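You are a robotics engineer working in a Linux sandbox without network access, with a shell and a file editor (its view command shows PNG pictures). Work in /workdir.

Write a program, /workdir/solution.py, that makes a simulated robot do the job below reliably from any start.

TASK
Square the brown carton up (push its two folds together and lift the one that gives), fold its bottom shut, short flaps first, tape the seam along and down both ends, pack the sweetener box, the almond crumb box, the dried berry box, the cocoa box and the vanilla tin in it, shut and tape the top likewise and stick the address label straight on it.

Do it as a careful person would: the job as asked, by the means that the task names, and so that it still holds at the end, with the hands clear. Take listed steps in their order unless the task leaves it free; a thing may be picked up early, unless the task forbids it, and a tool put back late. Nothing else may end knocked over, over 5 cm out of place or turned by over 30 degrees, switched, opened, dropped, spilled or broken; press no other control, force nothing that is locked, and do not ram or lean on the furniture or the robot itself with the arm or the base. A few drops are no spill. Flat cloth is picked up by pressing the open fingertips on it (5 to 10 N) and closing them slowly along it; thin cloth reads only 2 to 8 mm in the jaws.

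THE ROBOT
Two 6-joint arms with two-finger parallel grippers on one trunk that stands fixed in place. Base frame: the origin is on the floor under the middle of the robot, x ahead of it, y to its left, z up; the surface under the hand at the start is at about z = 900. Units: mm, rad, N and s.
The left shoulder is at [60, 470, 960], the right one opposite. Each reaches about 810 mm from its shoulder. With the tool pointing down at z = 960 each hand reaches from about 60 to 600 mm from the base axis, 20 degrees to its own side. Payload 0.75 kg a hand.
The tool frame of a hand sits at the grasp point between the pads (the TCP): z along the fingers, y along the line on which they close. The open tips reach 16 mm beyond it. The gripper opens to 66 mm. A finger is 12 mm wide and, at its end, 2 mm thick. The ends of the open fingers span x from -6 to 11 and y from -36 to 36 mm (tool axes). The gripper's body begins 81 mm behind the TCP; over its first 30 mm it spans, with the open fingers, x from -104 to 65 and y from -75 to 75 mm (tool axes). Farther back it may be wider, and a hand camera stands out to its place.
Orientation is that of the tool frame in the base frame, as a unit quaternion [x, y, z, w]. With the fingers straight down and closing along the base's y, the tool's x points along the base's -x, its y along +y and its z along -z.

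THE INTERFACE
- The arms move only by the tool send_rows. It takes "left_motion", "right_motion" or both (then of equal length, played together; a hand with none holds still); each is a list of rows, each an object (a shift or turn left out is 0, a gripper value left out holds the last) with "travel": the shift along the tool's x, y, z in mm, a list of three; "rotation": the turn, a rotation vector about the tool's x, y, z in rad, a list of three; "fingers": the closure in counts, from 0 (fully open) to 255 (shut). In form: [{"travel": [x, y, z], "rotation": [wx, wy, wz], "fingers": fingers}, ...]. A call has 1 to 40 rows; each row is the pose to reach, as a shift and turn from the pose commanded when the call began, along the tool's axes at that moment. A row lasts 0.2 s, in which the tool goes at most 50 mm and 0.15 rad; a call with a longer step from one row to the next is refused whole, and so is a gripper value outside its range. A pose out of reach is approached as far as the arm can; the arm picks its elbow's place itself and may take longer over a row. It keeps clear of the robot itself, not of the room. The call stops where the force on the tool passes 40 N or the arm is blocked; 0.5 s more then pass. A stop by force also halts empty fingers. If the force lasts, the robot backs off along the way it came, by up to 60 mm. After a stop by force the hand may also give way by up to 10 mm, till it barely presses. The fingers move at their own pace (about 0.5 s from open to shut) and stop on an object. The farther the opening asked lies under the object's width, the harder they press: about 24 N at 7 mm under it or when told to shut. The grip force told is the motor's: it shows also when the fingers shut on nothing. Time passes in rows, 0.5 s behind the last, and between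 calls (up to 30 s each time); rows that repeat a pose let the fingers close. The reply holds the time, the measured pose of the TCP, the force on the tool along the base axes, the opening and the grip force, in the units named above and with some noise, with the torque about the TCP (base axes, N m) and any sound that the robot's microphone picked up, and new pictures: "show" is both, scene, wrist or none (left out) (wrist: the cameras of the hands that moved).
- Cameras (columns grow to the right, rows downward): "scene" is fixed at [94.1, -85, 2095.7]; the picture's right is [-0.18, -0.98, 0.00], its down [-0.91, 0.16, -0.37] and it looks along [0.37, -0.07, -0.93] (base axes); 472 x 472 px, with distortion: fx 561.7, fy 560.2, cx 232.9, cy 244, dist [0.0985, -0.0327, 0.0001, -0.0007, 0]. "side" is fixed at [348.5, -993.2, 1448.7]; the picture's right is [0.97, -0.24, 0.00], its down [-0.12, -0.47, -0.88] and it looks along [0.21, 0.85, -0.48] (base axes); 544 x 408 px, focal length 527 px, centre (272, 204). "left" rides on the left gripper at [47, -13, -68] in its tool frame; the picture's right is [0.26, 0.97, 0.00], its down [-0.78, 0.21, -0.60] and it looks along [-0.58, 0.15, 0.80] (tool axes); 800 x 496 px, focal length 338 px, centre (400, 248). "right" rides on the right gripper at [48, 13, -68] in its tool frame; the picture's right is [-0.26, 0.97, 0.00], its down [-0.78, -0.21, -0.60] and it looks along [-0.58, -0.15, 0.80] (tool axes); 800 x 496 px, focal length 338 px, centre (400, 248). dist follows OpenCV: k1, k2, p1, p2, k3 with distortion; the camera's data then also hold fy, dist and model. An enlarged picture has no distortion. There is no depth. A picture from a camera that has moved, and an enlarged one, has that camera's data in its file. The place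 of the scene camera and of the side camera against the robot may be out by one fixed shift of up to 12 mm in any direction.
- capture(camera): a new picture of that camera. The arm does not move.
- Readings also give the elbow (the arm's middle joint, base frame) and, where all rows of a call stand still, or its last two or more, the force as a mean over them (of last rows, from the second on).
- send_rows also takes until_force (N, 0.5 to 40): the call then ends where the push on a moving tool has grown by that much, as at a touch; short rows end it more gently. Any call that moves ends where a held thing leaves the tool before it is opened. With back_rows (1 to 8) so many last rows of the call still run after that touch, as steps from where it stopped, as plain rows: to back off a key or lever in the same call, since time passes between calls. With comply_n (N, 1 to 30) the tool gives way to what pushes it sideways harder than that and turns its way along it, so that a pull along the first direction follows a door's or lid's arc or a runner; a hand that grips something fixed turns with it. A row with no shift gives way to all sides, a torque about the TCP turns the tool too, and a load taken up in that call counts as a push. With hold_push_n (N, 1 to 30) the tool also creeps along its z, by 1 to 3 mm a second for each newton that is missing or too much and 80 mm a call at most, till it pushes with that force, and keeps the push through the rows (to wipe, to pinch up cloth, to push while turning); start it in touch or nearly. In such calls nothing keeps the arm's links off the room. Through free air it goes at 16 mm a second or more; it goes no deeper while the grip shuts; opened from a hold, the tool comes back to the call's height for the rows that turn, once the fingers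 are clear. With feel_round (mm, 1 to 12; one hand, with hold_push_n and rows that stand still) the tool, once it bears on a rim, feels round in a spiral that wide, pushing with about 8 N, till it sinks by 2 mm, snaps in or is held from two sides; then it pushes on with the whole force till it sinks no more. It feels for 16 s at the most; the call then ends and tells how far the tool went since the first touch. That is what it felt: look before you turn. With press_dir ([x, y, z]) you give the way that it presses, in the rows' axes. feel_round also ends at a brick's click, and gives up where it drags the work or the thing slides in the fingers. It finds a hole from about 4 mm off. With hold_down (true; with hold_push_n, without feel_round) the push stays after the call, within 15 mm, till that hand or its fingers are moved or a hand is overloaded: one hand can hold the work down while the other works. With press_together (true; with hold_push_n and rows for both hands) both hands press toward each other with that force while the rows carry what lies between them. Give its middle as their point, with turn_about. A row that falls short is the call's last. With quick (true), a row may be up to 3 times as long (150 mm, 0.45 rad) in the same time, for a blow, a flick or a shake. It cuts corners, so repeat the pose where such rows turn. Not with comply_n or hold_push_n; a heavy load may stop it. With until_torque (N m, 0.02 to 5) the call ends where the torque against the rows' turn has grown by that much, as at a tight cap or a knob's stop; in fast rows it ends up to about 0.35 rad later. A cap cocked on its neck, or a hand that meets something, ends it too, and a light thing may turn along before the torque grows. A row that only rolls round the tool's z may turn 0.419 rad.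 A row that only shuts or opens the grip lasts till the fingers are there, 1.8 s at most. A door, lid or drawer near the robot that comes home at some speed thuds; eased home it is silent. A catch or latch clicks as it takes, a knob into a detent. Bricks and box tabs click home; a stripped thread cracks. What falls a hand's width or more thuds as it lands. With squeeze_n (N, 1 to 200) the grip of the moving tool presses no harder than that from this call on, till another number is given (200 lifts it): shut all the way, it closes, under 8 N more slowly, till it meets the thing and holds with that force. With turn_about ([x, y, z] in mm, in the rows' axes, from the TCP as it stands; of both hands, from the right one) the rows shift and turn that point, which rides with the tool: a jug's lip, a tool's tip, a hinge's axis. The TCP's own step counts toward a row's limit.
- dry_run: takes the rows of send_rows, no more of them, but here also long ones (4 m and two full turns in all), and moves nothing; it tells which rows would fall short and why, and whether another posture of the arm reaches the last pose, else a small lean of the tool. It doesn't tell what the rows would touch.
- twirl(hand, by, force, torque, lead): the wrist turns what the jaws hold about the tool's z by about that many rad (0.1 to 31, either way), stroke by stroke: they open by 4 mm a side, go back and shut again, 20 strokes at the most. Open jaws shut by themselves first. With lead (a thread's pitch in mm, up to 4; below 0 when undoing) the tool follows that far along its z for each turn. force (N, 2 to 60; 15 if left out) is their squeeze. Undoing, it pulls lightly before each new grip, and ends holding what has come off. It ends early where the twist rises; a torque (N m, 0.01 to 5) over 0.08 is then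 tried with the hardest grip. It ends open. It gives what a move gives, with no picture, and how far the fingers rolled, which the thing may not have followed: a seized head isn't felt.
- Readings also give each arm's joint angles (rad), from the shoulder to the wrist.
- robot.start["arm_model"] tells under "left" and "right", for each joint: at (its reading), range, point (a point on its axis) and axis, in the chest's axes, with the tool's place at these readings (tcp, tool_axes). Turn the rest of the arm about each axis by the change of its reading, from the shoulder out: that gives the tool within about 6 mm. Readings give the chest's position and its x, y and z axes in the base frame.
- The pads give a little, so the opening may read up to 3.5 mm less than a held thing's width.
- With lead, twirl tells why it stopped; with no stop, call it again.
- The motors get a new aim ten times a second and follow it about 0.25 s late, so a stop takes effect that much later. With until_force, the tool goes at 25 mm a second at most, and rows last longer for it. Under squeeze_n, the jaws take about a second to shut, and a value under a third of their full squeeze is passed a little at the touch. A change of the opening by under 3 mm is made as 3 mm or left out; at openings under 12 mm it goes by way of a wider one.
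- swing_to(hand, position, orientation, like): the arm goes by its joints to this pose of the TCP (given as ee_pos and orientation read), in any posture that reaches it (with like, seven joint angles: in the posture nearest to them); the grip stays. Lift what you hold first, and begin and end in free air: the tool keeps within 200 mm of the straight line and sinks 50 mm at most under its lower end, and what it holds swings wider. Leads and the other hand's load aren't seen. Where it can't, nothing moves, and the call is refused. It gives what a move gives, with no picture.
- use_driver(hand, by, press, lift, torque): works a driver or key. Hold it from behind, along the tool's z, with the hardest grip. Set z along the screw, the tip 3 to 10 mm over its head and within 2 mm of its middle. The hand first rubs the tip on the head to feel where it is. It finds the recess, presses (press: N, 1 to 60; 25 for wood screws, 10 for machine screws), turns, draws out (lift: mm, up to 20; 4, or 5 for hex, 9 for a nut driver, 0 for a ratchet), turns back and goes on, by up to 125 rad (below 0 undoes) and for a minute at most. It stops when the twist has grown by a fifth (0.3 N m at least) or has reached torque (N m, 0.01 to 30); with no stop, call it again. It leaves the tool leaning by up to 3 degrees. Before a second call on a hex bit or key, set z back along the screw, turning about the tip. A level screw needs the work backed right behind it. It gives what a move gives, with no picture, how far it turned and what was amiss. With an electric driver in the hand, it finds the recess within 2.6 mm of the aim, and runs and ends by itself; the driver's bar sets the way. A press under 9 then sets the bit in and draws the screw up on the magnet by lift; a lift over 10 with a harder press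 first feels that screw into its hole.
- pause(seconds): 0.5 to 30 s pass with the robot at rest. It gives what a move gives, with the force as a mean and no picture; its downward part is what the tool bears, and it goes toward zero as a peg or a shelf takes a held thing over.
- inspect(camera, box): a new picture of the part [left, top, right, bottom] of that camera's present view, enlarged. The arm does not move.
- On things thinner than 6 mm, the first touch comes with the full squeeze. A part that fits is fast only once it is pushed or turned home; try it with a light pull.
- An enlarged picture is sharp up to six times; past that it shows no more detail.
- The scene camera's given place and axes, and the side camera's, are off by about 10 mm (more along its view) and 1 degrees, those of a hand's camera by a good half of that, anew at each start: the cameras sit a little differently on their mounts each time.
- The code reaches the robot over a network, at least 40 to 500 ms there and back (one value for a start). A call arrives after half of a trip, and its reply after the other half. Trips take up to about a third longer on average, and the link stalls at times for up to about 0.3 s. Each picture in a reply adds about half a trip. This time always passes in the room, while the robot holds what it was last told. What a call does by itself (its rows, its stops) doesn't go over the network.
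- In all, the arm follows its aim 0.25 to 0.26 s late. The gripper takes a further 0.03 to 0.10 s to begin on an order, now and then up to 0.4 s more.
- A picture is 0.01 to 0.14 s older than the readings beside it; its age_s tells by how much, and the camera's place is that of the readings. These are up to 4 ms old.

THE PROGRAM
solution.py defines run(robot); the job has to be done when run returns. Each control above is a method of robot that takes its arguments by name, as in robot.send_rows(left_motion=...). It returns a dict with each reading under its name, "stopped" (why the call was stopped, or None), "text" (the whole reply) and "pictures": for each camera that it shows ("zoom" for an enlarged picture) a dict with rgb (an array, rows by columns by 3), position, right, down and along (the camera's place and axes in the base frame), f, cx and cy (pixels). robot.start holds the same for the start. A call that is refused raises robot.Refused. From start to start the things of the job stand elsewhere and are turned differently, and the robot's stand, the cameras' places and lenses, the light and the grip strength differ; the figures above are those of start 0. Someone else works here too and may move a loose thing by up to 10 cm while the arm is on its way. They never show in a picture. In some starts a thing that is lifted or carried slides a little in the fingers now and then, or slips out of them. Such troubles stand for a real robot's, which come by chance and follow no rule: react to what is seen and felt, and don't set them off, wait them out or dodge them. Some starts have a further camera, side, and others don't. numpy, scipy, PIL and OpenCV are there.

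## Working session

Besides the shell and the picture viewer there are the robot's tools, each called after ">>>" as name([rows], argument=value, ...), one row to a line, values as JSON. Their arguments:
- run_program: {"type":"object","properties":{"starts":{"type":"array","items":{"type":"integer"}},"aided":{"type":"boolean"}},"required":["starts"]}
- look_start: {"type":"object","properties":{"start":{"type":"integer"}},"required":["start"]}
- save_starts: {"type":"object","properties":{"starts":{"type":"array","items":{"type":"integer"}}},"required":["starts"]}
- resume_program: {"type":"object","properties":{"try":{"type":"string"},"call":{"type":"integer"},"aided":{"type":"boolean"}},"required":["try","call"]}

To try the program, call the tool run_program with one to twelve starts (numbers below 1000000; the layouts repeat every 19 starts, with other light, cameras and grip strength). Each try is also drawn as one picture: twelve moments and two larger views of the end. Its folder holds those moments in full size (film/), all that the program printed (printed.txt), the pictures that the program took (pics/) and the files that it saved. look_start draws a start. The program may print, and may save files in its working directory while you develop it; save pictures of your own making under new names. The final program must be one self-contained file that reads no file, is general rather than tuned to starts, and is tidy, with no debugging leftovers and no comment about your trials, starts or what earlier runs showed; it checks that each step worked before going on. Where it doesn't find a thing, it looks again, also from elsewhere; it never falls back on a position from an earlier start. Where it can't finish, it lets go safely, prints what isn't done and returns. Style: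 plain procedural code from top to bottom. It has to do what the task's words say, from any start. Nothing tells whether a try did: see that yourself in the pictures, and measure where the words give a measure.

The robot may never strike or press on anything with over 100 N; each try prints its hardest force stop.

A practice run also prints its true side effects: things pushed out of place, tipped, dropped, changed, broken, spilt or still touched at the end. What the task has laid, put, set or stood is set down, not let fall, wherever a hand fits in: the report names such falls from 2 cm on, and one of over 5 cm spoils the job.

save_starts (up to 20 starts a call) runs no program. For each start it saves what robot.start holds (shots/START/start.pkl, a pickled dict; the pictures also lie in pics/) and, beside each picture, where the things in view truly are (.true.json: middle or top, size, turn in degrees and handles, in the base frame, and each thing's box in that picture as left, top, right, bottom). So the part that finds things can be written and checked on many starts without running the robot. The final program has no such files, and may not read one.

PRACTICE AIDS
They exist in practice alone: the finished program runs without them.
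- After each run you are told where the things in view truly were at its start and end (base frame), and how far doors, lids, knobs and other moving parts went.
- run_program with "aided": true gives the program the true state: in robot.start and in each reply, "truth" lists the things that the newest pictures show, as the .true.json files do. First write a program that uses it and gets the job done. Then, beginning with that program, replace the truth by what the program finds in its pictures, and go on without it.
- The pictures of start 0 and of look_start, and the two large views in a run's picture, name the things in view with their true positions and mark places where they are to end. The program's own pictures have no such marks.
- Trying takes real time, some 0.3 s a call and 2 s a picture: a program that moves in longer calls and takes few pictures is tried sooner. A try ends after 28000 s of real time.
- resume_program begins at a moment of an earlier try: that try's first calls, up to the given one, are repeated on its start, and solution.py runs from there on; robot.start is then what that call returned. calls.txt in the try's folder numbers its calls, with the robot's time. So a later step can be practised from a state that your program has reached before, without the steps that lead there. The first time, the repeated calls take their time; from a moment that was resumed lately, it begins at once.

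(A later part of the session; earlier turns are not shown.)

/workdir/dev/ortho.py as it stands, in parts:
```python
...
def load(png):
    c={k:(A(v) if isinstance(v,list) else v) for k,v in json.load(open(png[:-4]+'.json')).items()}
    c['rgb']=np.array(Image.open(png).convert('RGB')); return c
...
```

View /workdir/start0/pics/000_scene.png

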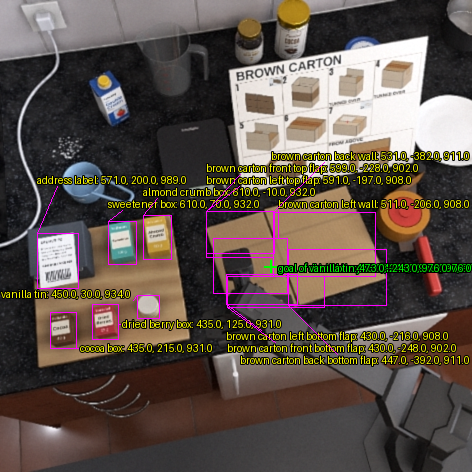

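```bash
cd /workdir; ls runs/049_start16 runs/052_start16 runs/041_start16; for r in 041 046 049 052; do echo "=== $r"; awk '/^def run/,0' runs/${r}_start16/solution.py | head -60; done; python3 -c "
import json
t=json.load(open('shots/0/pics/000_scene.true.json'))
for x in (t if isinstance(t,list) else t['things']): print(x)
"
```

```text
runs/041_start16:
calls.txt
ck_long.pkl
ck_moved.pkl
film
film.png
pics
printed.txt
s0.png
solution.py

runs/049_start16:
calls.txt
ck_back.pkl
film
film.png
pics
printed.txt
s0.png
s1.png
solution.py

runs/052_start16:
calls.txt
ck_laid.pkl
ck_over.pkl
film
film.png
pics
printed.txt
s0.png
s1.png
s2.png
s3.png
solution.py
=== 041
def run(robot):
    init(robot,STATE)
    shift((385,-222,20),1070); ckpt('moved')
    longflaps(1070); ckpt('long'); kframe()

=== 046
def run(robot):
    init(robot,STATE)
    P,K=kframe(); H=1070; psi=21
    move(right=gpose(P(0,80,H+25),0,psi),v=8); move(right=gpose(P(0,30,H+25),0,psi),v=8)
    for l,dz in ((30,8),(50,8),(70,8),(90,8),(100,8)):
        move(right=gpose(P(0,l,H+dz),0,psi),v=5,keep=True); rep('right',l)
    ckpt('edge'); zoom('side',P(0,60,H),100,'s0')
    for l,dz,le in ((100,8,20),(100,8,35),(115,10,35),(125,8,35),(125,0,35),(125,-8,35)):
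        move(right=gpose(P(0,l,H+dz),le,psi),v=6,keep=True); rep('right',(l,dz,le))
    zoom('side',P(0,60,H),100,'s1')
    for dz in (30,70,120,170):
        move(right=gpose(P(0,125,H+dz),35,psi),v=15,keep=True); rep('right',dz); cart()
    zoom('side',P(0,60,H+60),150,'s2')

=== 049
def run(robot):
    init(robot,STATE)
    P,K=kframe(); H=1070; psi=21
    move(left=by('left',0,0,70)); RL=K@tilt(-90,25,0)
    move(left=[tip(P(0,140,H+20),RL),tip(P(0,125,H-25),RL)],v=15); settle('left'); move(left=tip(P(0,107,H-25),RL),v=5); rep('left')
    move(right=gpose(P(0,-135,H-25),25,psi),v=15); settle('right'); gun(); ckpt('back')
    for l in (-110,-100,-90,-80,-70,-60,-50):
        r=move(right=gpose(P(0,l,H-25),25,psi),left=by('left',K@A(0,-2,0)),v=4,keep=True); rep('right',l); tau('right'); cart()
        if r.get('heard'): break
    rep('left'); gun(); zoom('side',P(0,-100,H-30),100,'s0')
    for z in (-15,-5):
        move(right=gpose(P(0,l,H+z),25,psi),v=4,keep=True); rep('right',z)
    cart(); zoom('side',P(0,-100,H-30),100,'s1')

=== 052
def run(robot):
    init(robot,STATE)
    P,K=kframe(); H=1071; R=K@tilt(-90,22,90)
    move(left=by('left',0,0,120),v=25); move(left=tip(P(0,70,H+80),K@tilt(-90,15,90)),v=25); settle('left'); lab(); ckpt('over')
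    move(left=tip(P(0,52,H+50),K@tilt(-90,15,90)),v=8); lab(); move(left=[tip(P(0,60,H+25),R),tip(P(0,65,H+4),R)],v=5); rep('left'); lab(); zoom('side',P(0,20,H),110,'s0')
    move(left=by('left',0,0,5),fingers={'left':215}); rep('left'); lab(); zoom('side',P(0,20,H),110,'s1')
    move(left=by('left',K@A(0,35,0)),v=4); rep('left'); lab(); zoom('side',P(0,20,H),110,'s2')
    move(left=by('left',K@A(0,40,30)),v=10); lab(); cart(); zoom('side',P(0,20,H),110,'s3'); ckpt('laid')

{'name': 'brown carton', 'centre': [514.0, -238.0, 902.0], 'size': [210.0, 96.0, 4.0], 'yaw': -83.0, 'tilt': 0, 'foot_top_z': [900.0, 903.0]}
{'name': 'sweetener box', 'centre': [610.0, 70.0, 932.0], 'size': [48.0, 85.0, 36.0], 'yaw': -90.0, 'tilt': 0, 'foot_top_z': [914.0, 950.0], 'box': [108, 221, 136, 264]}
{'name': 'brown carton inside', 'top': [473.0, -243.0, 976.0], 'size': [198.0, 133.0], 'yaw': -83.0}
{'name': 'almond crumb box', 'centre': [610.0, -10.0, 932.0], 'size': [48.0, 85.0, 36.0], 'yaw': -90.0, 'tilt': 0, 'foot_top_z': [914.0, 950.0], 'box': [143, 215, 171, 259]}
{'name': 'dried berry box', 'centre': [435.0, 125.0, 931.0], 'size': [42.0, 62.0, 34.0], 'yaw': -90.0, 'tilt': 0, 'foot_top_z': [914.0, 948.0], 'box': [92, 304, 118, 339]}
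{'name': 'cocoa box', 'centre': [435.0, 215.0, 931.0], 'size': [42.0, 62.0, 34.0], 'yaw': -90.0, 'tilt': 0, 'foot_top_z': [914.0, 948.0], 'box': [50, 312, 76, 348]}
{'name': 'vanilla tin', 'centre': [450.0, 30.0, 934.0], 'size': [43.0, 43.0, 40.0], 'yaw': -90.0, 'tilt': 0, 'foot_top_z': [914.0, 954.0], 'box': [137, 295, 159, 318]}
{'name': 'address label', 'centre': [571.0, 200.0, 989.0], 'size': [76.0, 114.0, 0.0], 'yaw': -90.0, 'tilt': 0, 'foot_top_z': [988.0, 990.0], 'box': [37, 233, 78, 288]}
{'name': 'brown carton left bottom flap', 'centre': [430.0, -216.0, 908.0], 'handles': [[404.0, -242.0, 909.0]], 'moves': 'turns', 'axis': [0.12, -0.99, 0.03], 'pivot': [467.0, -211.0, 908.0], 'now': 0.0, 'shut_open': [90.0, 0.0], 'box': [226, 274, 297, 304]}
{'name': 'brown carton front bottom flap', 'centre': [430.0, -248.0, 902.0], 'handles': [[398.0, -218.0, 902.0]], 'moves': 'turns', 'axis': [-0.12, 0.99, 0.0], 'pivot': [467.0, -244.0, 902.0], 'now': 0.0, 'shut_open': [90.0, 0.0], 'box': [227, 276, 324, 307]}
{'name': 'brown carton left wall', 'centre': [511.0, -206.0, 908.0], 'moves': 'turns', 'axis': [-0.99, -0.12, 0.0], 'pivot': [519.0, -278.0, 909.0], 'now': 2.0, 'shut_open': [90.0, 0.0], 'box': [213, 238, 287, 293]}
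{'name': 'brown carton back bottom flap', 'centre': [447.0, -392.0, 911.0], 'handles': [[422.0, -429.0, 911.0]], 'moves': 'turns', 'axis': [0.12, -0.99, 0.0], 'pivot': [484.0, -388.0, 911.0], 'now': 0.0, 'shut_open': [90.0, 0.0], 'box': [288, 249, 386, 305]}
{'name': 'brown carton left top flap', 'centre': [591.0, -197.0, 908.0], 'handles': [[620.0, -193.0, 908.0]], 'moves': 'turns', 'axis': [-0.12, 0.99, -0.03], 'pivot': [555.0, -201.0, 908.0], 'now': 0.0, 'shut_open': [90.0, 0.0], 'box': [206, 211, 273, 257]}
{'name': 'brown carton right bottom flap', 'centre': [455.0, -424.0, 904.0], 'handles': [[423.0, -405.0, 903.0]], 'moves': 'turns', 'axis': [-0.12, 0.99, -0.03], 'pivot': [491.0, -420.0, 904.0], 'now': -0.0, 'shut_open': [90.0, 0.0]}
{'name': 'brown carton front top flap', 'centre': [599.0, -228.0, 902.0], 'handles': [[627.0, -225.0, 902.0]], 'moves': 'turns', 'axis': [0.12, -0.99, 0.0], 'pivot': [562.0, -233.0, 902.0], 'now': 0.0, 'shut_open': [90.0, 0.0], 'box': [206, 211, 274, 253]}
{'name': 'brown carton back wall', 'centre': [531.0, -382.0, 911.0], 'moves': 'turns', 'axis': [-0.99, -0.12, 0.0], 'pivot': [544.0, -487.0, 909.0], 'now': 178.0, 'shut_open': [90.0, 0.0], 'box': [273, 212, 375, 276]}
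```

```bash
cd /workdir; for r in 014 015 016 019 034; do echo "=== $r"; cut -c1-170 runs/${r}_start16/printed.txt | head -48; done
```

```text
=== 014
[475. -90.   0.] 0.0
(13, 'board') 548.2914047118062
10 top l p [443.7 -91.7 922.2] e [3.5 0.  8.9] [-1.2 -0.4  0.3] F [ 0. -2.  7.] w 0.0
11 press l p [446.7 -94.3 921.9] e [ 6.5 -2.6 20.6] [-2.4 -1.3  0.4] F [ 1. -2. 10.] w 0.0
17 table r p [ 337.8 -265.2  937. ] e [-0.3  2.8  8.6] [ 0.6 -0.8  0.3] F [-8. -3. 15.] w 65.0
22  r p [ 339.7 -267.8  941. ] e [ 1.6  0.2 -0.5] [-0.2  0.  -0.2] F [ 0. -0. -6.] w 65.9
     C[ 476 -197  902] y-90 t0 Bw=178 Lw=2
CKPT a 22
25  r p [ 348.8 -267.2  943.5] e [1.7 0.8 2. ] [ 0.6 -0.3 -0.3] F [-3. -5.  0.] w 65.9
     C[ 476 -197  902] y-90 t0 Bw=178 Lw=2
26  r p [ 356.9 -266.7  941.9] e [0.8 1.3 0.4] [ 0.3  0.1 -0.3] F [-6. -6. -0.] w 65.9
     C[ 476 -197  902] y-90 t0 Bw=178 Lw=2
27  r p [ 365.3 -267.   941.4] e [ 0.2  1.  -0.1] [ 0.3  0.2 -0.4] F [-6. -6.  0.] w 65.9
     C[ 479 -195  902] y-88 t0 Bb=-1.3 Bw=178 Lw=2
30  r p [ 377.7 -266.8  941.3] e [ 0.6  1.2 -0.2] [ 0.1  0.1 -0.4] F [-6. -5.  1.] w 65.9
     C[ 484 -193  902] y-86 t0 Bb=-2.1 Bw=178 Lw=2 Rw=2
31  r p [ 388.8 -268.3  941.8] e [-0.3 -0.3  0.3] [ 0.3  0.3 -0.5] F [-6. -5. -1.] w 65.9
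     C[ 489 -190  902] y-83 t0 Bb=-2.7 Bw=178 Lw=2 Rw=2
32  r p [ 399.5 -267.2  941. ] e [-1.6  0.8 -0.5] [ 0.2  0.4 -0.2] F [-10.  -6.   1.] w 65.9
     C[ 494 -188  902] y-81 t0 Bb=-3.5 Bw=177.9 Lw=2.2 Rw=2.1
33  r p [ 411.4 -265.7  941.1] e [-1.7  2.3 -0.4] [0.3 0.4 0.1] F [-10.  -6.   1.] w 65.9
     C[ 496 -187  902] y-80 t0 Bb=-4.4 Bw=176.7 Lw=3.4 Rw=3.4
34  r p [ 422.9 -264.7  941.2] e [-2.2  3.3 -0.3] [-0.2  0.1  0.4] F [-10.  -4.   2.] w 65.9
     C[ 498 -185  902] y-78 t0 Bb=-4.4 Bw=175.4 Lw=4.7 Rw=4.6
=== 015
23  r p [ 422.9 -267.1  941.2] e [-2.2  0.9 -0.3] [ 0.3  0.2 -0. ] F [-9. -5.  1.] w 65.9
     C[ 500 -184  902] y-77 t0 Bb=-4.3 Bw=176 Lw=4 Rw=4
CKPT in 23
    left off C[ 500 -181  902] y-77 t0 Bb=-3.1 Bw=175.3 Lw=4.7 Rw=4.7
25  r p [ 425.5 -266.   951.7] e [0.4 2.  0.2] [ 0.2 -0.1 -0.1] F [-2.  1. -5.] w 65.9
     C[ 500 -181  907] y-77 t3 Bb=-2.8 Bw=175.2 Lw=4.8 Rw=4.8
26  r p [ 426.  -265.8  960.8] e [ 0.9  2.2 -0.7] [ 0.2 -0.1  0. ] F [-1.  1. -6.] w 65.9
     C[ 500 -181  911] y-77 t5 Bb=-2.7 Bw=175 Lw=5 Rw=5
27  r p [ 425.6 -266.2  971.1] e [ 0.5  1.8 -0.4] [ 0.2 -0.1  0. ] F [-1.  1. -7.] w 65.9
     C[ 501 -181  915] y-77 t5 Bb=-2.5 Bw=173.9 Lw=6.1 Rw=6.1
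28  r p [ 425.5 -266.2  980.9] e [ 0.4  1.8 -0.6] [ 0.2 -0.1  0. ] F [-1.  0. -6.] w 65.9
     C[ 502 -181  920] y-76 t7 Bb=-2.4 Bw=173.8 Lw=6.2 Rw=6.2
29  r p [ 426.7 -266.8  991.4] e [ 1.6  1.2 -0.1] [ 0.2 -0.1  0. ] F [-1.  1. -6.] w 65.9
     C[ 503 -181  926] y-75 t9 Bb=-2.3 Bw=173.8 Lw=6.2 Rw=6.2
30  r p [ 427.2 -267.9 1001.1] e [ 2.1  0.1 -0.4] [-0.   0.  -0.5] F [-0. -0. -7.] w 65.9
     C[ 504 -181  931] y-75 t12 Bb=-2.4 Bw=173.8 Lw=6.2 Rw=6.2
32  r p [ 426.2 -269.4  982.2] e [ 1.1 -1.4  0.7] [ 0.4 -0.2 -0.5] F [1. 1. 3.] w 65.9
     C[ 504 -180  919] y-76 t7 Bb=-2.4 Bw=173.5 Lw=6.5 Rw=6.5
33  r p [ 426.2 -268.6  962.3] e [ 1.1 -0.6  0.8] [ 0.6 -0.2 -0.3] F [1. 1. 4.] w 65.9
     C[ 507 -179  909] y-76 t3 Bb=-2.3 Bw=173.6 Lw=6.4 Rw=6.4
34  r p [ 426.8 -268.1  943.3] e [ 1.7 -0.1  1.8] [ 0.4  0.  -0.2] F [0. 1. 4.] w 65.9
     C[ 510 -181  902] y-79 t0 Bb=-1.6 Bw=174.7 Lw=5.3 Rw=5.3
=== 016
25  r p [ 426.4 -266.1  944.2] e [1.3 1.9 2.7] [ 0.1 -0.5  0.4] F [-4. -1.  0.] w 3.4
    pinch C[ 515 -182  910] y-82 t5 Bb=-18.2 Bw=178 Lt=-0.8 Lw=2 Rw=2
tcp s,u [170.  -91.8]
29  r p [ 347.2 -225.3  938.9] e [-1.  -0.3 -2.6] [-0.5  0.4  0.1] F [ 4.  3. -3.] w 3.4
    moved C[ 453 -162  905] y-95 t3 Bb=-21.8 Bw=178 Lt=-1.5 Lw=2 Rw=2
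39  l p [420.5 -39.7 920.5] e [1.1 1.  3. ] [-0.  -0.1  0.1] F [-8. 12.  1.] w 0.0
     C[ 453 -164  905] y-95 t3 Bb=-22.2 Bw=178 Lt=-1.6 Lw=2 Rw=2
CKPT held 39
{'name': 'brown carton back wall', 'centre': [440.0, -308.0, 914.0], 'moves': 'turns', 'axis': [-0.99, 0.09, 0.05], 'pivot': [430.0, -413.0, 912.0], 'now': 178.0, 'shut_o
40 10 r p [ 347.8 -225.1  950.2] e [-0.8 -5.3 -4.5] [-1.1  0.6 -0.8] F [ 1. -5. -7.] w 3.1
     C[ 453 -165  908] y-96 t4 Bb=-22.4 Bw=176.4 Lt=-2.3 Lw=3.6 Rw=3.6
41 20 r p [ 349.4 -221.   973.6] e [ 0.2 -7.7 -5.5] [-1.4  0.8 -1.2] F [ 0. -6. -6.] w 2.9
     C[ 453 -165  910] y-96 t4 Bb=-22.6 Bw=168.4 Lt=-2.3 Lw=11.6 Rw=11.6
43 30 r p [ 352.5 -213.1  997.9] e [  2.4 -10.4  -4.1] [-1.3  0.7 -1.5] F [ 2. -5. -6.] w 2.9
     C[ 453 -165  910] y-96 t5 Bb=-22.9 Bw=159.2 Lt=-2.1 Lw=20.8 Rw=20.8
44 45 r p [ 355.8 -189.6 1031.4] e [ 3.7 -9.9 -0.6] [-0.7  0.  -1.7] F [ -2. -12.  -2.] w 2.9
     C[ 453 -165  908] y-97 t4 Bb=-22.9 Bw=141.9 Lt=-1.4 Lw=38.1 Rw=38.1
45 60 r p [ 358.3 -160.1 1054.6] e [  3.6 -10.3  -0.5] [-0.6 -0.3 -1.4] F [ -1. -11.   0.] w 3.2
     C[ 454 -164  907] y-97 t3 Bb=-22.9 Bw=126.4 Ft=2.2 Lt=-1.4 Lw=53.6
46 75 r p [ 361.5 -122.2 1071.9] e [ 3.7 -7.2  2.3] [-0.5 -0.3 -0.8] F [ -2. -10.  -0.] w 3.2
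     C[ 455 -165  906] y-97 t2 Bb=-24.1 Bw=108.6 Ft=1.3 Lt=-1.4 Lw=71.4
47 90 r p [ 365.1  -84.2 1077.6] e [ 4.  -6.6  3.1] [-0.5 -0.4 -0.6] F [ -2. -12.  -2.] w 3.2
     C[ 455 -167  906] y-96 t2 Bb=-24.4 Bt=-1.3 Bw=92.3 Ft=1.3 Lt=-1.3 Lw=87.7
48 100 r p [ 368.2  -64.5 1076.4] e [  4.9 -12.    4.1] [-0.6 -0.4 -1.6] F [ -5. -18.  -0.] w 3.2
     C[ 454 -167  906] y-97 t2 Bb=-24.4 Bt=-1.3 Bw=84.9 Ft=1.3 Lt=-1.3 Lw=95.1
CKPT sq 48
    open C[ 437 -176  902] y-104 t0 Bb=-11.2 Bw=140.5 Fb=0.5 Ft=1.2 Lt=-1.3 Lw=39.5
    out C[ 437 -176  902] y-104 t0 Bb=-11.2 Bw=140.5 Fb=0.5 Ft=1.2 Lt=-1.3 Lw=39.5
     C[ 437 -176  902] y-104 t0 Bb=-11.2 Bw=140.5 Fb=0.5 Ft=1.2 Lt=-1.3 Lw=39.5
=== 019
     C[ 439 -317 1011] y-87 t53 Bb=-8.9 Bt=-1.2 Bw=129.9 Lw=50.1 Rw=50.1
55  r p [ 335.4 -188.  1018.8] e [0.4 0.4 1.6] [-0.6 -0.3  0.2] F [-1. -6.  3.] w 2.4
    130 C[ 443 -361  910] y-89 t4 Bb=-6.5 Bt=-1.2 Bw=51.1 Lt=-1.3 Lw=128.9
    hang C[ 440 -375  935] y-89 t3 Bb=-7.6 Bt=-1.2 Bw=98.4 Fb=0.6 Lw=81.6
58  r p [ 334.3 -154.4  985.8] e [-0.7  5.2 12.5] [-1.4 -2.1  1.3] F [ 0. -3. 11.] w 6.9
    155 C[ 443 -357  935] y-90 t19 Bb=-6.3 Bt=-1.2 Bw=45 Fb=0.6 Lt=-1.3 Lw=135
    hang C[ 436 -373  927] y-92 t1 Bb=-7.1 Bt=-1.2 Bw=95.8 Fb=0.8 Lw=84.2
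60  r p [ 331.6 -131.5  936.2] e [-3.4 14.6 19.1] [-2.7 -3.3  3.2] F [-0.  0. 18.] w 18.8
    178 C[ 433 -343  974] y-96 t41 Bb=-5.8 Bt=-1.2 Bw=45 Fb=4 Lb=4.9 Lt=-1.3 Lw=135.1
    hang C[ 451 -390  943] y-99 t8 Bb=-13.2 Bt=-1.2 Bw=94.3 Fb=1.3 Lb=1.4 Lw=85.7 Rb=-1
CKPT over 62
=== 034
     C[ 314 -319 1025] y-77 t84 Bb=-4.5 Bt=-1.2 Bw=93.7 Fb=1.3 Lb=1.3 Lw=86.3 Rb=-1
70  r p [ 439.2 -227.5 1125.2] e [-0.8 -2.5  8.2] [ 0.6 -1.2 -0.3] F [ 9.  6. 12.] w 2.5
     C[ 309 -322 1025] y-78 t90 Bb=1.7 Bt=-1.2 Bw=93 Fb=1.3 Lb=1.3 Lw=87 Rb=-1
    open C[ 309 -323 1021] y-78 t90 Bb=-4.9 Bt=-1.2 Bw=93 Fb=1.3 Lb=1.3 Lw=87 Rb=-1
    out C[ 304 -324 1021] y-76 t90 Bb=-4.9 Bw=93.2 Fb=1.3 Lb=1.3 Lw=86.8 Rb=-1 Rw=86.8
    K [ 377. -310.] 10.9
CKPT stand 74
78  r p [ 419.6 -414.1 1141.4] e [ 0.6 -6.8 15.5] [ 0.  -2.5 -0.3] F [ 6.  0. 14.] w 0.0
     C[ 303 -324 1021] y-76 t90 Bb=-4.9 Bt=-1.3 Bw=93.1 Fb=1.3 Lb=1.3 Rb=4.3 Rt=1.1 Rw=86.9
79  r p [ 412.1 -383.4 1118.2] e [-1.6 -3.6  6.4] [ 0.1 -0.9 -0.3] F [4. 2. 5.] w 0.0
     C[ 296 -292 1021] y-75 t90 Bb=-4.9 Bt=-0.7 Bw=93.1 Fb=1.3 Lb=1.3 Rb=10.8 Rt=1.1 Rw=86.9
80  r p [ 411.4 -370.6 1086.7] e [ 0.  -3.2  2.8] [-0.2 -0.3 -0.4] F [7. 1. 5.] w 0.0
     C[ 292 -276 1021] y-73 t90 Bb=-4.9 Bt=-0.7 Bw=93.3 Fb=1.3 Ft=1.3 Rb=9.9 Rt=1.1 Rw=86.7
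81  r p [ 412.6 -371.8 1067.2] e [0.4 0.2 4.6] [ 0.2 -0.8 -0. ] F [8. 3. 8.] w 0.0
     C[ 291 -273 1021] y-73 t90 Bb=-4.9 Bt=-0.7 Bw=93.3 Fb=1.3 Ft=1.4 Rb=9.5 Rt=1.1 Rw=86.7
82  r p [ 414.5 -380.  1067. ] e [ 0.6  0.7 16. ] [ 0.9 -2.7 -0.2] F [ 6.  2. 17.] w 0.0
     C[ 291 -280 1027] y-73 t90 Bb=-4.9 Bt=-1.5 Bw=93.4 Fb=1.3 Ft=3.1 Rb=13.1 Rt=1.1 Rw=86.6
    free C[ 290 -273 1021] y-73 t90 Bb=-4.9 Bw=93.5 Fb=1.3 Lb=1.3 Lw=86.5 Rb=8.4 Rt=1.1 Rw=86.5
    K [ 362.5 -256. ] 13.2
CKPT r 83
88  r p [ 347.6 -150.5 1141.6] e [-2.7  2.2 15.7] [ 1.9 -1.6 -0.4] F [ 6.  6. 13.] w 0.0
     C[ 289 -272 1022] y-73 t90 Bb=-4.9 Bt=-1.1 Bw=93.9 Fb=1.3 Lb=11.7 Lt=-1.2 Lw=86.1 Rb=8.4
89  r p [ 356.  -181.3 1114.6] e [-0.7 -1.4  2.8] [ 0.1 -0.  -0.4] F [-6. -7. -6.] w 0.0
     C[ 303 -313 1021] y-72 t90 Bb=-4.9 Bw=94.2 Lb=15.3 Lt=-1.2 Lw=85.8 Rb=8.4
90  r p [ 358.  -191.  1084.9] e [-1.6  1.2  1. ] [ 0. -0.  0.] F [7. 8. 5.] w 0.0
     C[ 309 -330 1021] y-71 t90 Bb=-4.9 Bw=94.2 Lb=14.9 Lt=-1.2 Lw=85.8
91  r p [ 359.4 -189.5 1066.5] e [ 0.9 -1.8  3.9] [ 0.  -0.3 -0.3] F [ 2. -0.  3.] w 0.0
     C[ 310 -334 1021] y-71 t90 Bb=-4.9 Bw=94.2 Lb=13.6 Lt=-1.2 Lw=85.7
92  r p [ 357.  -180.  1064.8] e [ 0.5 -0.9 13.8] [ 0.9 -1.3 -0.4] F [-1. -2. 14.] w 0.0
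     C[ 307 -328 1027] y-71 t90 Bb=-4.9 Bt=-0.7 Bw=94.3 Ft=0.9 Lb=17.8 Lt=-1.2 Lw=85.7
    free C[ 309 -335 1021] y-71 t90 Bb=-4.9 Bw=94.3 Lb=12.1 Lt=-1.2 Lw=85.7 Rb=8.4 Rw=85.7
    K [ 381. -316.] 14.8
CKPT l 93
```

```bash
cd /workdir; for r in 006 007 008 010 011 012 013; do echo "=== $r"; awk '/^def run/,0' runs/${r}_start16/solution.py | head -24 | cut -c1-200; cut -c1-130 runs/${r}_start16/printed.txt | tail -9; done
```

```text
=== 006
def run(robot):
    init(robot); S['cams']=robot.start['pictures']
    c=S['cams']['side']; P=A(400,-300,1100); v=unit(P-c['position'])
    sv={}
    z=-c['down']*-1; z=unit(z-v*(z@v))
    for name,R,f in [('x_open',frame(z,x=v),0),('x_shut',frame(z,x=v),255),('y_shut',frame(z,y=v),255)]:
        swing('right',P,R); grip('right',f); rep('right',name)
        p=zoom('side',P-z*55,120,name); sv[name]=(p,meas('right'))
    pickle.dump(sv,open('grip.pkl','wb'))
    RL=tilt(-55,50); RR=DOWN
    yl,yr=-90,-445
    swing('right',A(475,-460,1050),RR)
    move(left=tip([440,yl+25,1050],RL),right=tip([475,yr-12,1000],RR),v=40,fingers={'left':255,'right':255})
    move(left=tip([460,yl+12,920],RL),right=tip([475,yr-12,920],RR),v=20); rep('left');rep('right')
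    for k in range(6):
        move(**{h:(S['cmd'][h][0]-A(0,0,4),None) for h in SH},v=2); rep('left');rep('right')
    cart()
    zoom('side',[475,-445,915],60,'a0'); zoom('scene',[618,-560,930],40,'gun_tip')
15  left t 25.0 p [452.4 -68.2 914.9] err [-1.7  1.4 -5.4] [ 1.2 -0.2 -0.1] F [-0.2 -0.5  6. ] w 0.0 23.6
15  right t 25.0 p [ 473.7 -458.4  921. ] err [-1.3 -1.4 -3. ] [-0.2  0.6 -0.1] F [ 1.  -0.1  2.4] w 0.0 23.1
16  left t 26.4 p [452.7 -68.7 914.9] err [-1.4  0.9 -1.4] [ 0.8 -0.5 -0. ] F [ 0.8 -1.1  9.9] w 0.0 22.8
16  right t 26.4 p [ 473.5 -458.3  917.1] err [-1.5 -1.3 -2.9] [-0.1  0.6 -0.1] F [1.7 0.  2.7] w 0.0 22.9
17  left t 27.9 p [453.2 -69.2 914.7] err [-0.9  0.4  2.4] [ 0.6 -0.8 -0.1] F [-1.4 -0.2 12.6] w 0.0 22.6
17  right t 27.9 p [ 473.7 -458.2  915.8] err [-1.3 -1.2 -0.2] [-0.2  0.5  0. ] F [0.4 0.2 8.1] w 0.0 22.0
18  left t 29.2 p [453.7 -69.8 914.6] err [-0.4 -0.2  6.3] [ 0.3 -0.9 -0.1] F [-3.4  3.5 12.7] w 0.0 22.4
18  right t 29.2 p [ 473.8 -458.3  915.6] err [-1.2 -1.3  3.6] [-0.2  0.3  0. ] F [-0.1 -1.2 15.3] w 0.0 22.6
     C[475.0, -195.0, 902.0] y-90.0 t0 Bw=178 fbf=0 lbf=0 lw=2 rbf=-0 rtf=-0 rw=2
=== 007
def run(robot):
    init(robot); S['cams']=CAMS
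    pl,RL=meas('left'); pr,RR=meas('right')
    print(pl,pr)
    move(left=(pl+A(0,-10,2),RL),right=(pr+A(0,12,1),RR),v=3); rep('left');rep('right'); cart()
    move(right=(pr+A(0,16,1),RR),v=3); rep('left');rep('right'); cart()
    p0=S['cmd']['right'][0]
    for a in [5,10,15,20,30,45,60,75,90]:
        t=np.radians(a)
        move(right=(p0+A(0,145*(1-np.cos(t))+2,145*np.sin(t)-5),RR),v=5); rep('right',a); cart()
        if a in(10,45): zoom('scene',[475,-270,950],230,f'a{a}')
    zoom('scene',[475,-270,950],230,'a90')
9 45 right t 42.7 p [ 476.5 -435.3 1001.8] err [  2.6 -37.6 -12.4] [-2.   1.4 -4. ] F [  1.2 -13.   -2.1] w 0.0 22.2
     C[476.0, -191.0, 927.0] y-89.0 t14 Bw=178 fbf=0 lbf=0 ltf=0 lw=2 rbf=-0 rtf=-0 rw=2
11 60 right t 45.9 p [ 481.2 -424.3 1032.8] err [  7.3 -56.6  -4.5] [-3.  -0.  -5.7] F [ -5.5 -20.5   1.9] w 0.0 22.6
     C[478.0, -188.0, 936.0] y-89.0 t19 Bw=178 fbf=0 lbf=0 ltf=0 lw=2 rbf=-0 rtf=-0 rw=2
  STOP 12 stopped in row 8 (right hand): the arm was blocked (hand on something outside); the commanded pose is now the measured o
12 75 right t 48.8 p [ 486.1 -402.4 1053.3] err [ 12.2 -69.7   1.5] [-3.6 -0.7 -7.1] F [-3.4  1.  -1.5] w 0.0 22.9
     C[493.0, -174.0, 935.0] y-91.0 t19 Bw=178 fbf=0 lbf=0 ltf=0 lw=2 rbf=-0 rtf=-0 rw=2
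13 90 right t 51.4 p [ 489.9 -367.6 1055.6] err [ 16.  -72.4  -1.1] [-3.6 -0.6 -7.1] F [-11.2  -4.   -4.9] w 0.0 22.7
     C[492.0, -181.0, 902.0] y-91.0 t0 Bw=178 fbf=0 ftf=0 lbf=0 ltf=0 lw=2 rtf=-0 rw=2
=== 008
def run(robot):
    init(robot); S['cams']=CAMS
    pl,RL=meas('left'); pr,RR=meas('right')
    move(left=(pl+A(-20,30,80),RL),right=(pr+A(0,0,7),RR),v=15)
    move(right=(pr+A(0,68,7),RR),v=10); cart()
    C=A(T('brown carton')['centre']) if T('brown carton') else None
    t=T('brown carton right wall'); print(t); 
    yr=t['centre'][1]-72.5; yl=yr+355; x=t['centre'][0]
    RL=tilt(-70,55,90); RR=tilt(90,62,-90)
    print(ik('left',*tip([x,yl+10,905],RL)),ik('right',*tip([x,yr-10,905],RR)))
    move(left=tip([x,yl+12,990],RL),right=[(pr+A(0,55,80),DOWN),tip([x,yr-12,990],RR)],v=30); rep('left');rep('right')
    move(left=tip([x,yl+12,925],RL),right=tip([x,yr-12,920],RR),v=20)
    z0={}
    for h in SH:
        for k in range(9):
            z=meas(h)[0][2]; move(**{h:(S['cmd'][h][0]-A(0,0,5),None)},v=2.5)
            if z-meas(h)[0][2]<1: break
        rep(h,'table'); z0[h]=meas(h)[0][2]
    def lift(h,z):
        for k in range(12):
            d=z-meas(h)[0][2]
            if d<0.4: break
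            move(**{h:(S['cmd'][h][0]+A(0,0,max(d,1.5)),None)},v=5)
        rep(h,'lift')
39  left t 88.3 p [472.6 -31.8 940.7] err [ 2.7  6.1 30.2] [1.4 1.1 0.2] F [-10.7  12.8  -1.5] w 0.0 22.4
40  right t 90.0 p [ 491.2 -346.4 1016. ] err [18.2 -0.4 58. ] [ -1.    4.9 -15.4] F [-9.5 -1.2 -3.7] w 0.0 23.2
     C[475.0, -140.0, 902.0] y-90.0 t0 Btf=0 Bw=178 fbf=0 lbf=0 ltf=0 lw=2 rtf=-0 rw=2
41  right t 91.7 p [ 492.7 -342.7 1028.6] err [19.7  0.3 58.6] [ -1.    5.  -15.4] F [-8.8 -1.9 -3.7] w 0.0 22.4
     C[475.0, -140.0, 902.0] y-90.0 t0 Bw=178 fbf=0 ftf=0 lbf=0 ltf=0 lw=2 rtf=-0 rw=2
42  right t 93.5 p [ 495.  -341.5 1041.2] err [22.  -1.5 59.2] [ -1.    4.9 -15.4] F [-10.2  -2.1  -3.7] w 0.0 22.8
     C[475.0, -140.0, 902.0] y-90.0 t0 Bw=178 fbf=0 ftf=0 lbf=0 ltf=0 lw=2 rtf=-0 rw=2
43  right t 95.2 p [ 496.4 -338.4 1052.9] err [23.4 -1.4 58.9] [ -1.    4.9 -15.5] F [-10.9  -2.   -4.6] w 0.0 23.0
     C[475.0, -140.0, 902.0] y-90.0 t0 Bw=178 fbf=0 ftf=0 lbf=0 ltf=0 lw=2 rtf=-0 rw=2
=== 010
def run(robot):
    init(robot,STATE)
    x,yl,yr=465,-90,-445
    RL=tilt(-70,55,90); RR=tilt(90,66,90)
    swing('right',*tip([x,yr-14,1040],RR)); swing('left',*tip([x-40,yl+60,1080],RL))
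    move(left=tip([x,yl+12,990],RL),right=tip([x,yr-12,990],RR),fingers={'left':255,'right':255})
    move(left=tip([x,yl+12,915],RL),right=tip([x,yr-12,915],RR),v=20); rep('left');rep('right')
    settle('left','right'); rep('left');rep('right')
    z0={}
    for h in SH:
        touch(h,-UP,30); rep(h,'table'); z0[h]=meas(h)[0][2]
    S['z0']=z0; ckpt('a')
    for h,dz in [('left',1.5),('right',7)]:
        p=S['goal'][h][0].copy(); p[2]=z0[h]+dz
        move(**{h:(p,None)}); settle(h,tol=.7); rep(h)
    move(left=by('left',0,-13,0),right=by('right',0,13,0),v=4,keep=True); rep('left');rep('right'); cart()
    zoom('scene',[x,yl,905],35,'l0'); zoom('scene',[x,yr,905],35,'r0')
    for k in range(5):
        move(left=by('left',0,-2,0),right=by('right',0,10,3),v=4,keep=True); rep('right'); cart()
    rep('left')
    for k in range(4):
        move(right=by('right',0,3,12),v=4,keep=True); rep('right'); cart()
    zoom('scene',[475,-230,950],230,'a90')

32  l p [464.8 -89.3 912.3] e [ 2.9  3.1 -1. ] [0.5 0.1 0.7] F [-12.  16.  -2.] w 0.0
33  r p [ 463.8 -400.9  956.2] e [-1.2 -3.4  0.4] [-0.1  0.  -0.2] F [ 0. -1. -5.] w 0.0
     C[ 473 -209  902] y-89 t0 Bw=178 Lw=2 Rw=2
34  r p [ 464.2 -397.1  967.1] e [-0.8 -2.6 -0.7] [-0.1  0.  -0.2] F [ 0. -0. -5.] w 0.0
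     C[ 473 -209  902] y-89 t0 Bw=178 Lw=2 Rw=2
35  r p [ 464.4 -395.1  980.3] e [-0.6 -3.6  0.5] [-0.1 -0.  -0.4] F [-0. -0. -5.] w 0.0
     C[ 473 -209  902] y-89 t0 Bw=178 Lw=2 Rw=2
36  r p [ 464.5 -392.2  991.9] e [-0.5 -3.7  0.1] [-0.2  0.  -0.2] F [-1. -1. -6.] w 0.0
     C[ 473 -209  902] y-89 t0 Bw=178 Lw=2 Rw=2
=== 011
def run(robot):
    init(robot,STATE)
    x,yl,yr=475,-90,-445
    RL=tilt(-70,58,90); RR=tilt(90,62,90)
    move(left=by('left',-20,50,90),right=tip([x,yr-12,990],tilt(90,90,90)))
    move(right=tip([x,yr-12,906],tilt(90,90,90)),v=20); settle('right')
    move(right=by('right',0,48,0),v=10); cart()
    t=T('right wall'); yr=t['centre'][1]-72.5; yl=yr+355; x=t['centre'][0]
    move(right=[by('right',0,-8,30),tip([x,yr-10,950],RR)],left=tip([x,yl+12,960],RL))
    move(left=tip([x,yl+10,915],RL),right=tip([x,yr-10,915],RR),v=20); rep('left');rep('right')
    z0={}
    for h in SH:
        touch(h,-UP,30); rep(h,'table'); z0[h]=meas(h)[0][2]
    S['z0']=z0; ckpt('a')
    for h,dz in [('left',1.5),('right',5.5)]:
        p=S['goal'][h][0].copy(); p[2]=z0[h]+dz
        move(**{h:(p,None)}); settle(h,tol=.7); rep(h)
    move(left=by('left',0,-13,0),right=by('right',0,13,0),v=4,keep=True); rep('left');rep('right'); cart()
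    zoom('scene',[x,yr,905],35,'r0')
    for k in range(5):
        move(left=by('left',0,-2,0),right=by('right',0,10,3),v=4,keep=True); rep('right'); cart()
    rep('left')
    for k in range(4):
        move(right=by('right',0,3,12),v=4,keep=True); rep('right'); cart()
45  l p [472.2 -56.3 913.1] e [ 1.1  0.2 -1. ] [ 0.3 -0.1  0.1] F [-11.  13.  -2.] w 0.0
46  r p [ 473.7 -357.7  957.6] e [-0.3  0.3  0.5] [ 0.1 -0.   0.1] F [-1. -1. -6.] w 0.0
     C[ 474 -175  902] y-90 t0 Bw=178 Lw=2 Rw=2
47  r p [ 473.8 -354.6  968.5] e [-0.2  0.4 -0.6] [0.  0.1 0.1] F [ 0. -1. -5.] w 0.0
     C[ 474 -176  902] y-90 t0 Bw=178 Lw=2 Rw=2
48  r p [ 474.1 -351.4  980.2] e [ 0.1  0.6 -0.9] [0.  0.1 0.1] F [-0. -0. -5.] w 0.0
     C[ 474 -176  902] y-90 t0 Bw=178 Lw=2 Rw=2
49  r p [ 474.8 -349.2  992.5] e [ 0.8 -0.2 -0.6] [0.  0.1 0. ] F [-0. -1. -5.] w 0.0
     C[ 474 -176  902] y-90 t0 Bw=178 Lw=2 Rw=2
=== 012
def run(robot):
    init(robot,STATE)
    t=T('right wall'); yr=t['centre'][1]-72.5; yl=yr+355; x=t['centre'][0]
    RR=tilt(50,56,0); print(clear('right',*tip([x-10,yr-10,903],RR),world()))
    move(right=[by('right',0,0,50),tip([x-10,yr-10,950],RR)])
    move(right=tip([x-10,yr-10,915],RR),v=20)
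    z0=S['z0']
    touch('right',-UP,30); rep('right','table'); z0['right']=meas('right')[0][2]
    ckpt('a')
    for h,dz in [('left',1.5),('right',1.5)]:
        p=S['goal'][h][0].copy(); p[2]=z0[h]+dz
        move(**{h:(p,None)}); settle(h,tol=.7); rep(h)
    move(left=by('left',0,-11,0),right=by('right',0,13,0),v=4,keep=True); rep('left');rep('right'); cart()
    zoom('scene',[x,yr,905],35,'r0')
    for k in range(5):
        move(left=by('left',0,-2,0),right=by('right',0,10,2),v=4,keep=True); rep('right'); cart()
    rep('left')
    for k in range(4):
        move(right=by('right',0,3,12),v=4,keep=True); rep('right'); cart()
    zoom('scene',[475,-230,950],230,'a90')

53  l p [503.4 -23.7 912.6] e [32.3 30.8 -1.5] [ 1.7 -0.2  3.3] F [-13.  26.   2.] w 0.0
54  r p [ 466.5 -396.1  936.6] e [  8.3 -38.7  -3.8] [-1.8 -0.7 -4.5] F [ -2. -17.  -5.] w 0.0
     C[ 499 -140  907] y-94 t3 Bw=178 Lw=2 Rw=2
55  r p [ 468.2 -394.9  949.8] e [ 10.  -40.5  -2.6] [-1.8 -0.7 -4.7] F [ -2. -19.  -4.] w 0.0
     C[ 500 -139  911] y-94 t5 Bw=178 Lw=2 Rw=2
56  r p [ 469.  -392.7  963.3] e [ 10.8 -41.3  -1.1] [-2.  -0.8 -4.6] F [ -2. -18.  -4.] w 0.0
     C[ 500 -138  915] y-94 t7 Bw=178 Lw=2 Rw=2
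57  r p [ 468.8 -390.8  975.7] e [ 10.6 -42.4  -0.7] [-2.  -0.9 -4.7] F [ -2. -19.  -4.] w 0.0
     C[ 501 -138  919] y-94 t9 Bw=178 Lw=2 Rw=2
=== 013
def run(robot):
    init(robot,STATE)
    C,a,es,eu=cframe(); print(C(0,0,0),a)
    RR=tilt(a,30,90); sd=1 if RR[2,1]<0 else -1
    RL=tilt(-65,45,0); pl=C(12,-30,907)
    print(clear('left',*tip(pl,RL),world()),wdist('left',*tip(pl,RL)))
    move(left=tip(pl+A(0,0,120),RL),right=fing(C(178,-140,1020),RR,sd),fingers={'left':255},v=45)
    move(left=tip(pl+A(0,0,15),RL),right=fing(C(178,-140,915),RR,sd),v=25)
    settle('left','right')
    touch('left',-UP,30); rep('left','top')
    move(left=by('left',0,0,-12),keep=True); rep('left','press')
    touch('right',-UP,30); rep('right','table'); z0=meas('right')[0][2]
    S['z0']=z0
    p=S['goal']['right'][0].copy(); p[2]=z0+4.5
    move(right=(p+A(0,0,3),None)); move(right=(p,None)); settle('right',tol=.7); rep('right'); cart()
    ckpt('a')
    zoom('side',C(178,-120,905),50,'s0'); shot('right','w0')
    for k in range(3):
        move(right=by('right',*(eu*9)),v=4,keep=True); rep('right'); cart()
    zoom('side',C(178,-120,905),50,'s1'); shot('right','w1')
    for k in range(5):
        move(right=by('right',*(eu*12)),v=4,keep=True); rep('right'); cart()
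    zoom('side',C(178,-60,905),200,'s2')

  File "solution.py", line 134, in move
    return play(paths,fingers,keep,**kw)
  File "solution.py", line 96, in play
    for h,path in paths.items(): cm[h],st[h]=commands(h,(list(path)+[path[-1]]*n)[:n],keep)
                                             ~~~~~~~~^^^^^^^^^^^^^^^^^^^^^^^^^^^^^^^^^^^^^^
  File "solution.py", line 90, in commands
    if qn is None or np.abs(qn-q).max()>0.9: raise ValueError(f'{h} cannot reach {p} z={R[:,2]*100} d={wdist(h,p,R):.0f} q={q} -> 
                                             ^^^^^^^^^^^^^^^^^^^^^^^^^^^^^^^^^^^^^^^^^^^^^^^^^^^^^^^^^^^^^^^^^^^^^^^^^^^^^^^^^^^^^
ValueError: right cannot reach [ 334.5 -258.5 1061.1] z=[ 84.    4.3 -54.1] d=310 q=[ 1.1 -0.4  2.2 -1.   0.9  2.9] -> [array([ 1.
```

```bash
cd /workdir; python3 - <<'E'
import json,glob,pickle,numpy as np
for s in range(19):
    tr={}
    for f in glob.glob(f'shots/{s}/pics/*.true.json'):
        t=json.load(open(f))
        for x in (t if isinstance(t,list) else t['things']): tr[x['name']]=x
    st=pickle.load(open(f'shots/{s}/start.pkl','rb'))
    g=lambda n:(tr[n]['centre'][:2],tr[n]['yaw']) if n in tr else None
    c=st['pictures']['scene']
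    print(s,'S',g('sweetener box'),'C',g('brown carton'),'gun',g('red tape gun'),'cam',np.round(c['position']),round(c['f']),'side' in st['pictures'],np.round(st['left_ee_pos']),np.round(st['right_ee_pos']))
    if s in(0,8): print({n:(x.get('centre'),x.get('size'),x.get('yaw')) for n,x in tr.items() if 'carton' not in n})
E
grep -h -i "gun" runs/00[2-5]*/printed.txt runs/009*/printed.txt | head -5
```

```text
0 S ([610.0, 70.0], -90.0) C ([514.0, -238.0], -83.0) gun None cam [  94.  -85. 2096.] 562 True [ 274.  630. 1118.] [ 312. -166. 1124.]
{'sweetener box': ([610.0, 70.0, 932.0], [48.0, 85.0, 36.0], -90.0), 'almond crumb box': ([610.0, -10.0, 932.0], [48.0, 85.0, 36.0], -90.0), 'dried berry box': ([435.0, 125.0, 931.0], [42.0, 62.0, 34.0], -90.0), 'cocoa box': ([435.0, 215.0, 931.0], [42.0, 62.0, 34.0], -90.0), 'vanilla tin': ([450.0, 30.0, 934.0], [43.0, 43.0, 40.0], -90.0), 'address label': ([571.0, 200.0, 989.0], [76.0, 114.0, 0.0], -90.0)}
1 S ([560.0, 20.0], -90.0) C ([464.0, -244.0], -109.0) gun None cam [ 179. -321. 2061.] 464 True [ 396.  472. 1117.] [ 312. -166. 1124.]
2 S ([560.0, 20.0], -90.0) C ([493.0, -273.0], -87.0) gun None cam [ 624. -123. 2170.] 560 True [ 371.  660. 1110.] [ 297. -194. 1124.]
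3 S ([610.0, 70.0], -90.0) C ([523.0, -230.0], -79.0) gun None cam [ 139.  -91. 2110.] 560 True [ 273.  631. 1116.] [ 264. -118. 1124.]
4 S ([610.0, 70.0], -90.0) C ([504.0, -224.0], -106.0) gun None cam [ 187. -107. 2125.] 552 True [ 270.  634. 1119.] [ 308. -175. 1124.]
5 S ([560.0, 20.0], -90.0) C ([482.0, -299.0], -89.0) gun None cam [ 103. -109. 2146.] 592 True [ 376.  652. 1112.] [ 286. -210. 1124.]
6 S ([560.0, 220.0], -90.0) C ([412.0, -75.0], -95.0) gun ([467.0, -423.0], 0.0) cam [ 193. -270. 1939.] 450 True [ 278.  220. 1124.] [ 300. -471. 1156.]
7 S ([560.0, 20.0], -90.0) C ([412.0, -304.0], -60.0) gun None cam [ 377. -117. 2196.] 440 True [ 381.  642. 1112.] [ 284. -212. 1124.]
8 S ([530.0, 5.0], -91.0) C ([494.0, -268.0], -84.0) gun None cam [ 163. -281. 2056.] 484 True [ 396.  472. 1118.] [ 305. -179. 1125.]
{'sweetener box': ([530.0, 5.0, 932.0], [48.0, 85.0, 36.0], -91.0), 'almond crumb box': ([529.0, -75.0, 932.0], [48.0, 85.0, 36.0], -91.0), 'dried berry box': ([356.0, 62.0, 931.0], [42.0, 62.0, 34.0], -91.0), 'cocoa box': ([357.0, 152.0, 931.0], [42.0, 62.0, 34.0], -91.0), 'vanilla tin': ([370.0, -33.0, 934.0], [43.0, 43.0, 40.0], -91.0), 'address label': ([493.0, 135.0, 989.0], [76.0, 114.0, 0.0], -91.0), 'beater': ([656.0, 659.0, 1045.0], [50.0, 50.0, 166.0], 1.0), 'back left ring key': ([644.0, 459.0, 903.0], None, None), 'front left ring key': ([644.0, 485.0, 903.0], None, None), 'front right ring key': ([644.0, 433.0, 903.0], None, None), 'back right ring key': ([644.0, 407.0, 903.0], None, None)}
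9 S ([560.0, 20.0], -90.0) C ([440.0, -281.0], -70.0) gun None cam [  25. -233. 2112.] 533 True [ 376.  652. 1112.] [ 288. -207. 1124.]
10 S ([560.0, 120.0], -90.0) C ([417.0, -149.0], -79.0) gun None cam [ 228. -380. 1954.] 452 True [ 312.  166. 1123.] [ 275.  -88. 1122.]
11 S ([560.0, 120.0], -90.0) C ([427.0, -237.0], -95.0) gun None cam [ 147.  -85. 2118.] 536 True [ 266.  641. 1117.] [ 264. -119. 1123.]
12 S ([560.0, 120.0], -90.0) C ([458.0, -230.0], -77.0) gun None cam [  44.  -18. 2083.] 314 True [ 265.  642. 1115.] [ 266. -113. 1123.]
13 S ([560.0, 20.0], -90.0) C None gun None cam [ 480. -137. 2186.] 469 True [ 375.  653. 1114.] [ 315. -276. 1124.]
14 S ([560.0, 120.0], -90.0) C ([474.0, -195.0], -90.0) gun None cam [ 559.  167. 2132.] 332 True [ 258.  650. 1120.] [ 271. -100. 1123.]
15 S ([560.0, 20.0], -90.0) C ([474.0, -295.0], -90.0) gun None cam [ 536. -153. 2178.] 533 True [ 376.  653. 1114.] [ 270. -229. 1169.]
16 S ([560.0, 120.0], -90.0) C ([475.0, -195.0], -90.0) gun None cam [ 124.  -30. 2107.] 561 True [ 258.  650. 1119.] [ 273.  -98. 1122.]
17 S ([560.0, 20.0], -90.0) C ([475.0, -295.0], -90.0) gun None cam [ 109. -260. 2121.] 517 True [ 376.  653. 1117.] [ 290. -203. 1124.]
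18 S ([560.0, 120.0], -90.0) C ([474.0, -195.0], -90.0) gun None cam [  76.   28. 2094.] 593 True [ 258.  650. 1120.] [ 311. -168. 1124.]
gun (472, 472, 3) {'position': array([  94.1,  -85. , 2095.7]), 'right': array([-0.1757, -0.9844,  0.    ]), 'down': array([-0.9133,  0.163 , -0.3731]), 'along': array([ 0.3673, -0.0655, -0.9278]), 'f': 1662.3, 'cx': -241.7, 'cy': 277.1, 'age_s': 0.089}
gun_side (408, 544, 3) {'position': array([ 348.5, -993.2, 1448.7]), 'right': array([ 0.9711, -0.2385,  0.    ]), 'down': array([-0.1154, -0.4698, -0.8752]), 'along': array([ 0.2087,  0.85  , -0.4837]), 'f': 988.2, 'cx': 191.3, 'cy': 25.3, 'age_s': 0.101}
['brown carton', 'sweetener box', 'brown carton inside', 'almond crumb box', 'dried berry box', 'cocoa box', 'vanilla tin', 'address label', 'red tape gun', 'brown carton right bottom flap', 'brown carton back bottom flap', 'brown carton right wall', 'brown carton back wall', 'brown carton right top flap', 'brown carton back top flap', 'brown carton front bottom flap']
[{'name': 'red tape gun', 'centre': [518.0, -576.0, 929.0], 'size': [307.0, 125.0, 58.0], 'yaw': -4.0, 'tilt': 0, 'foot_top_z': [900.0, 958.0], 'handles': [[423.0, -588.0, 929.0]]}]
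```

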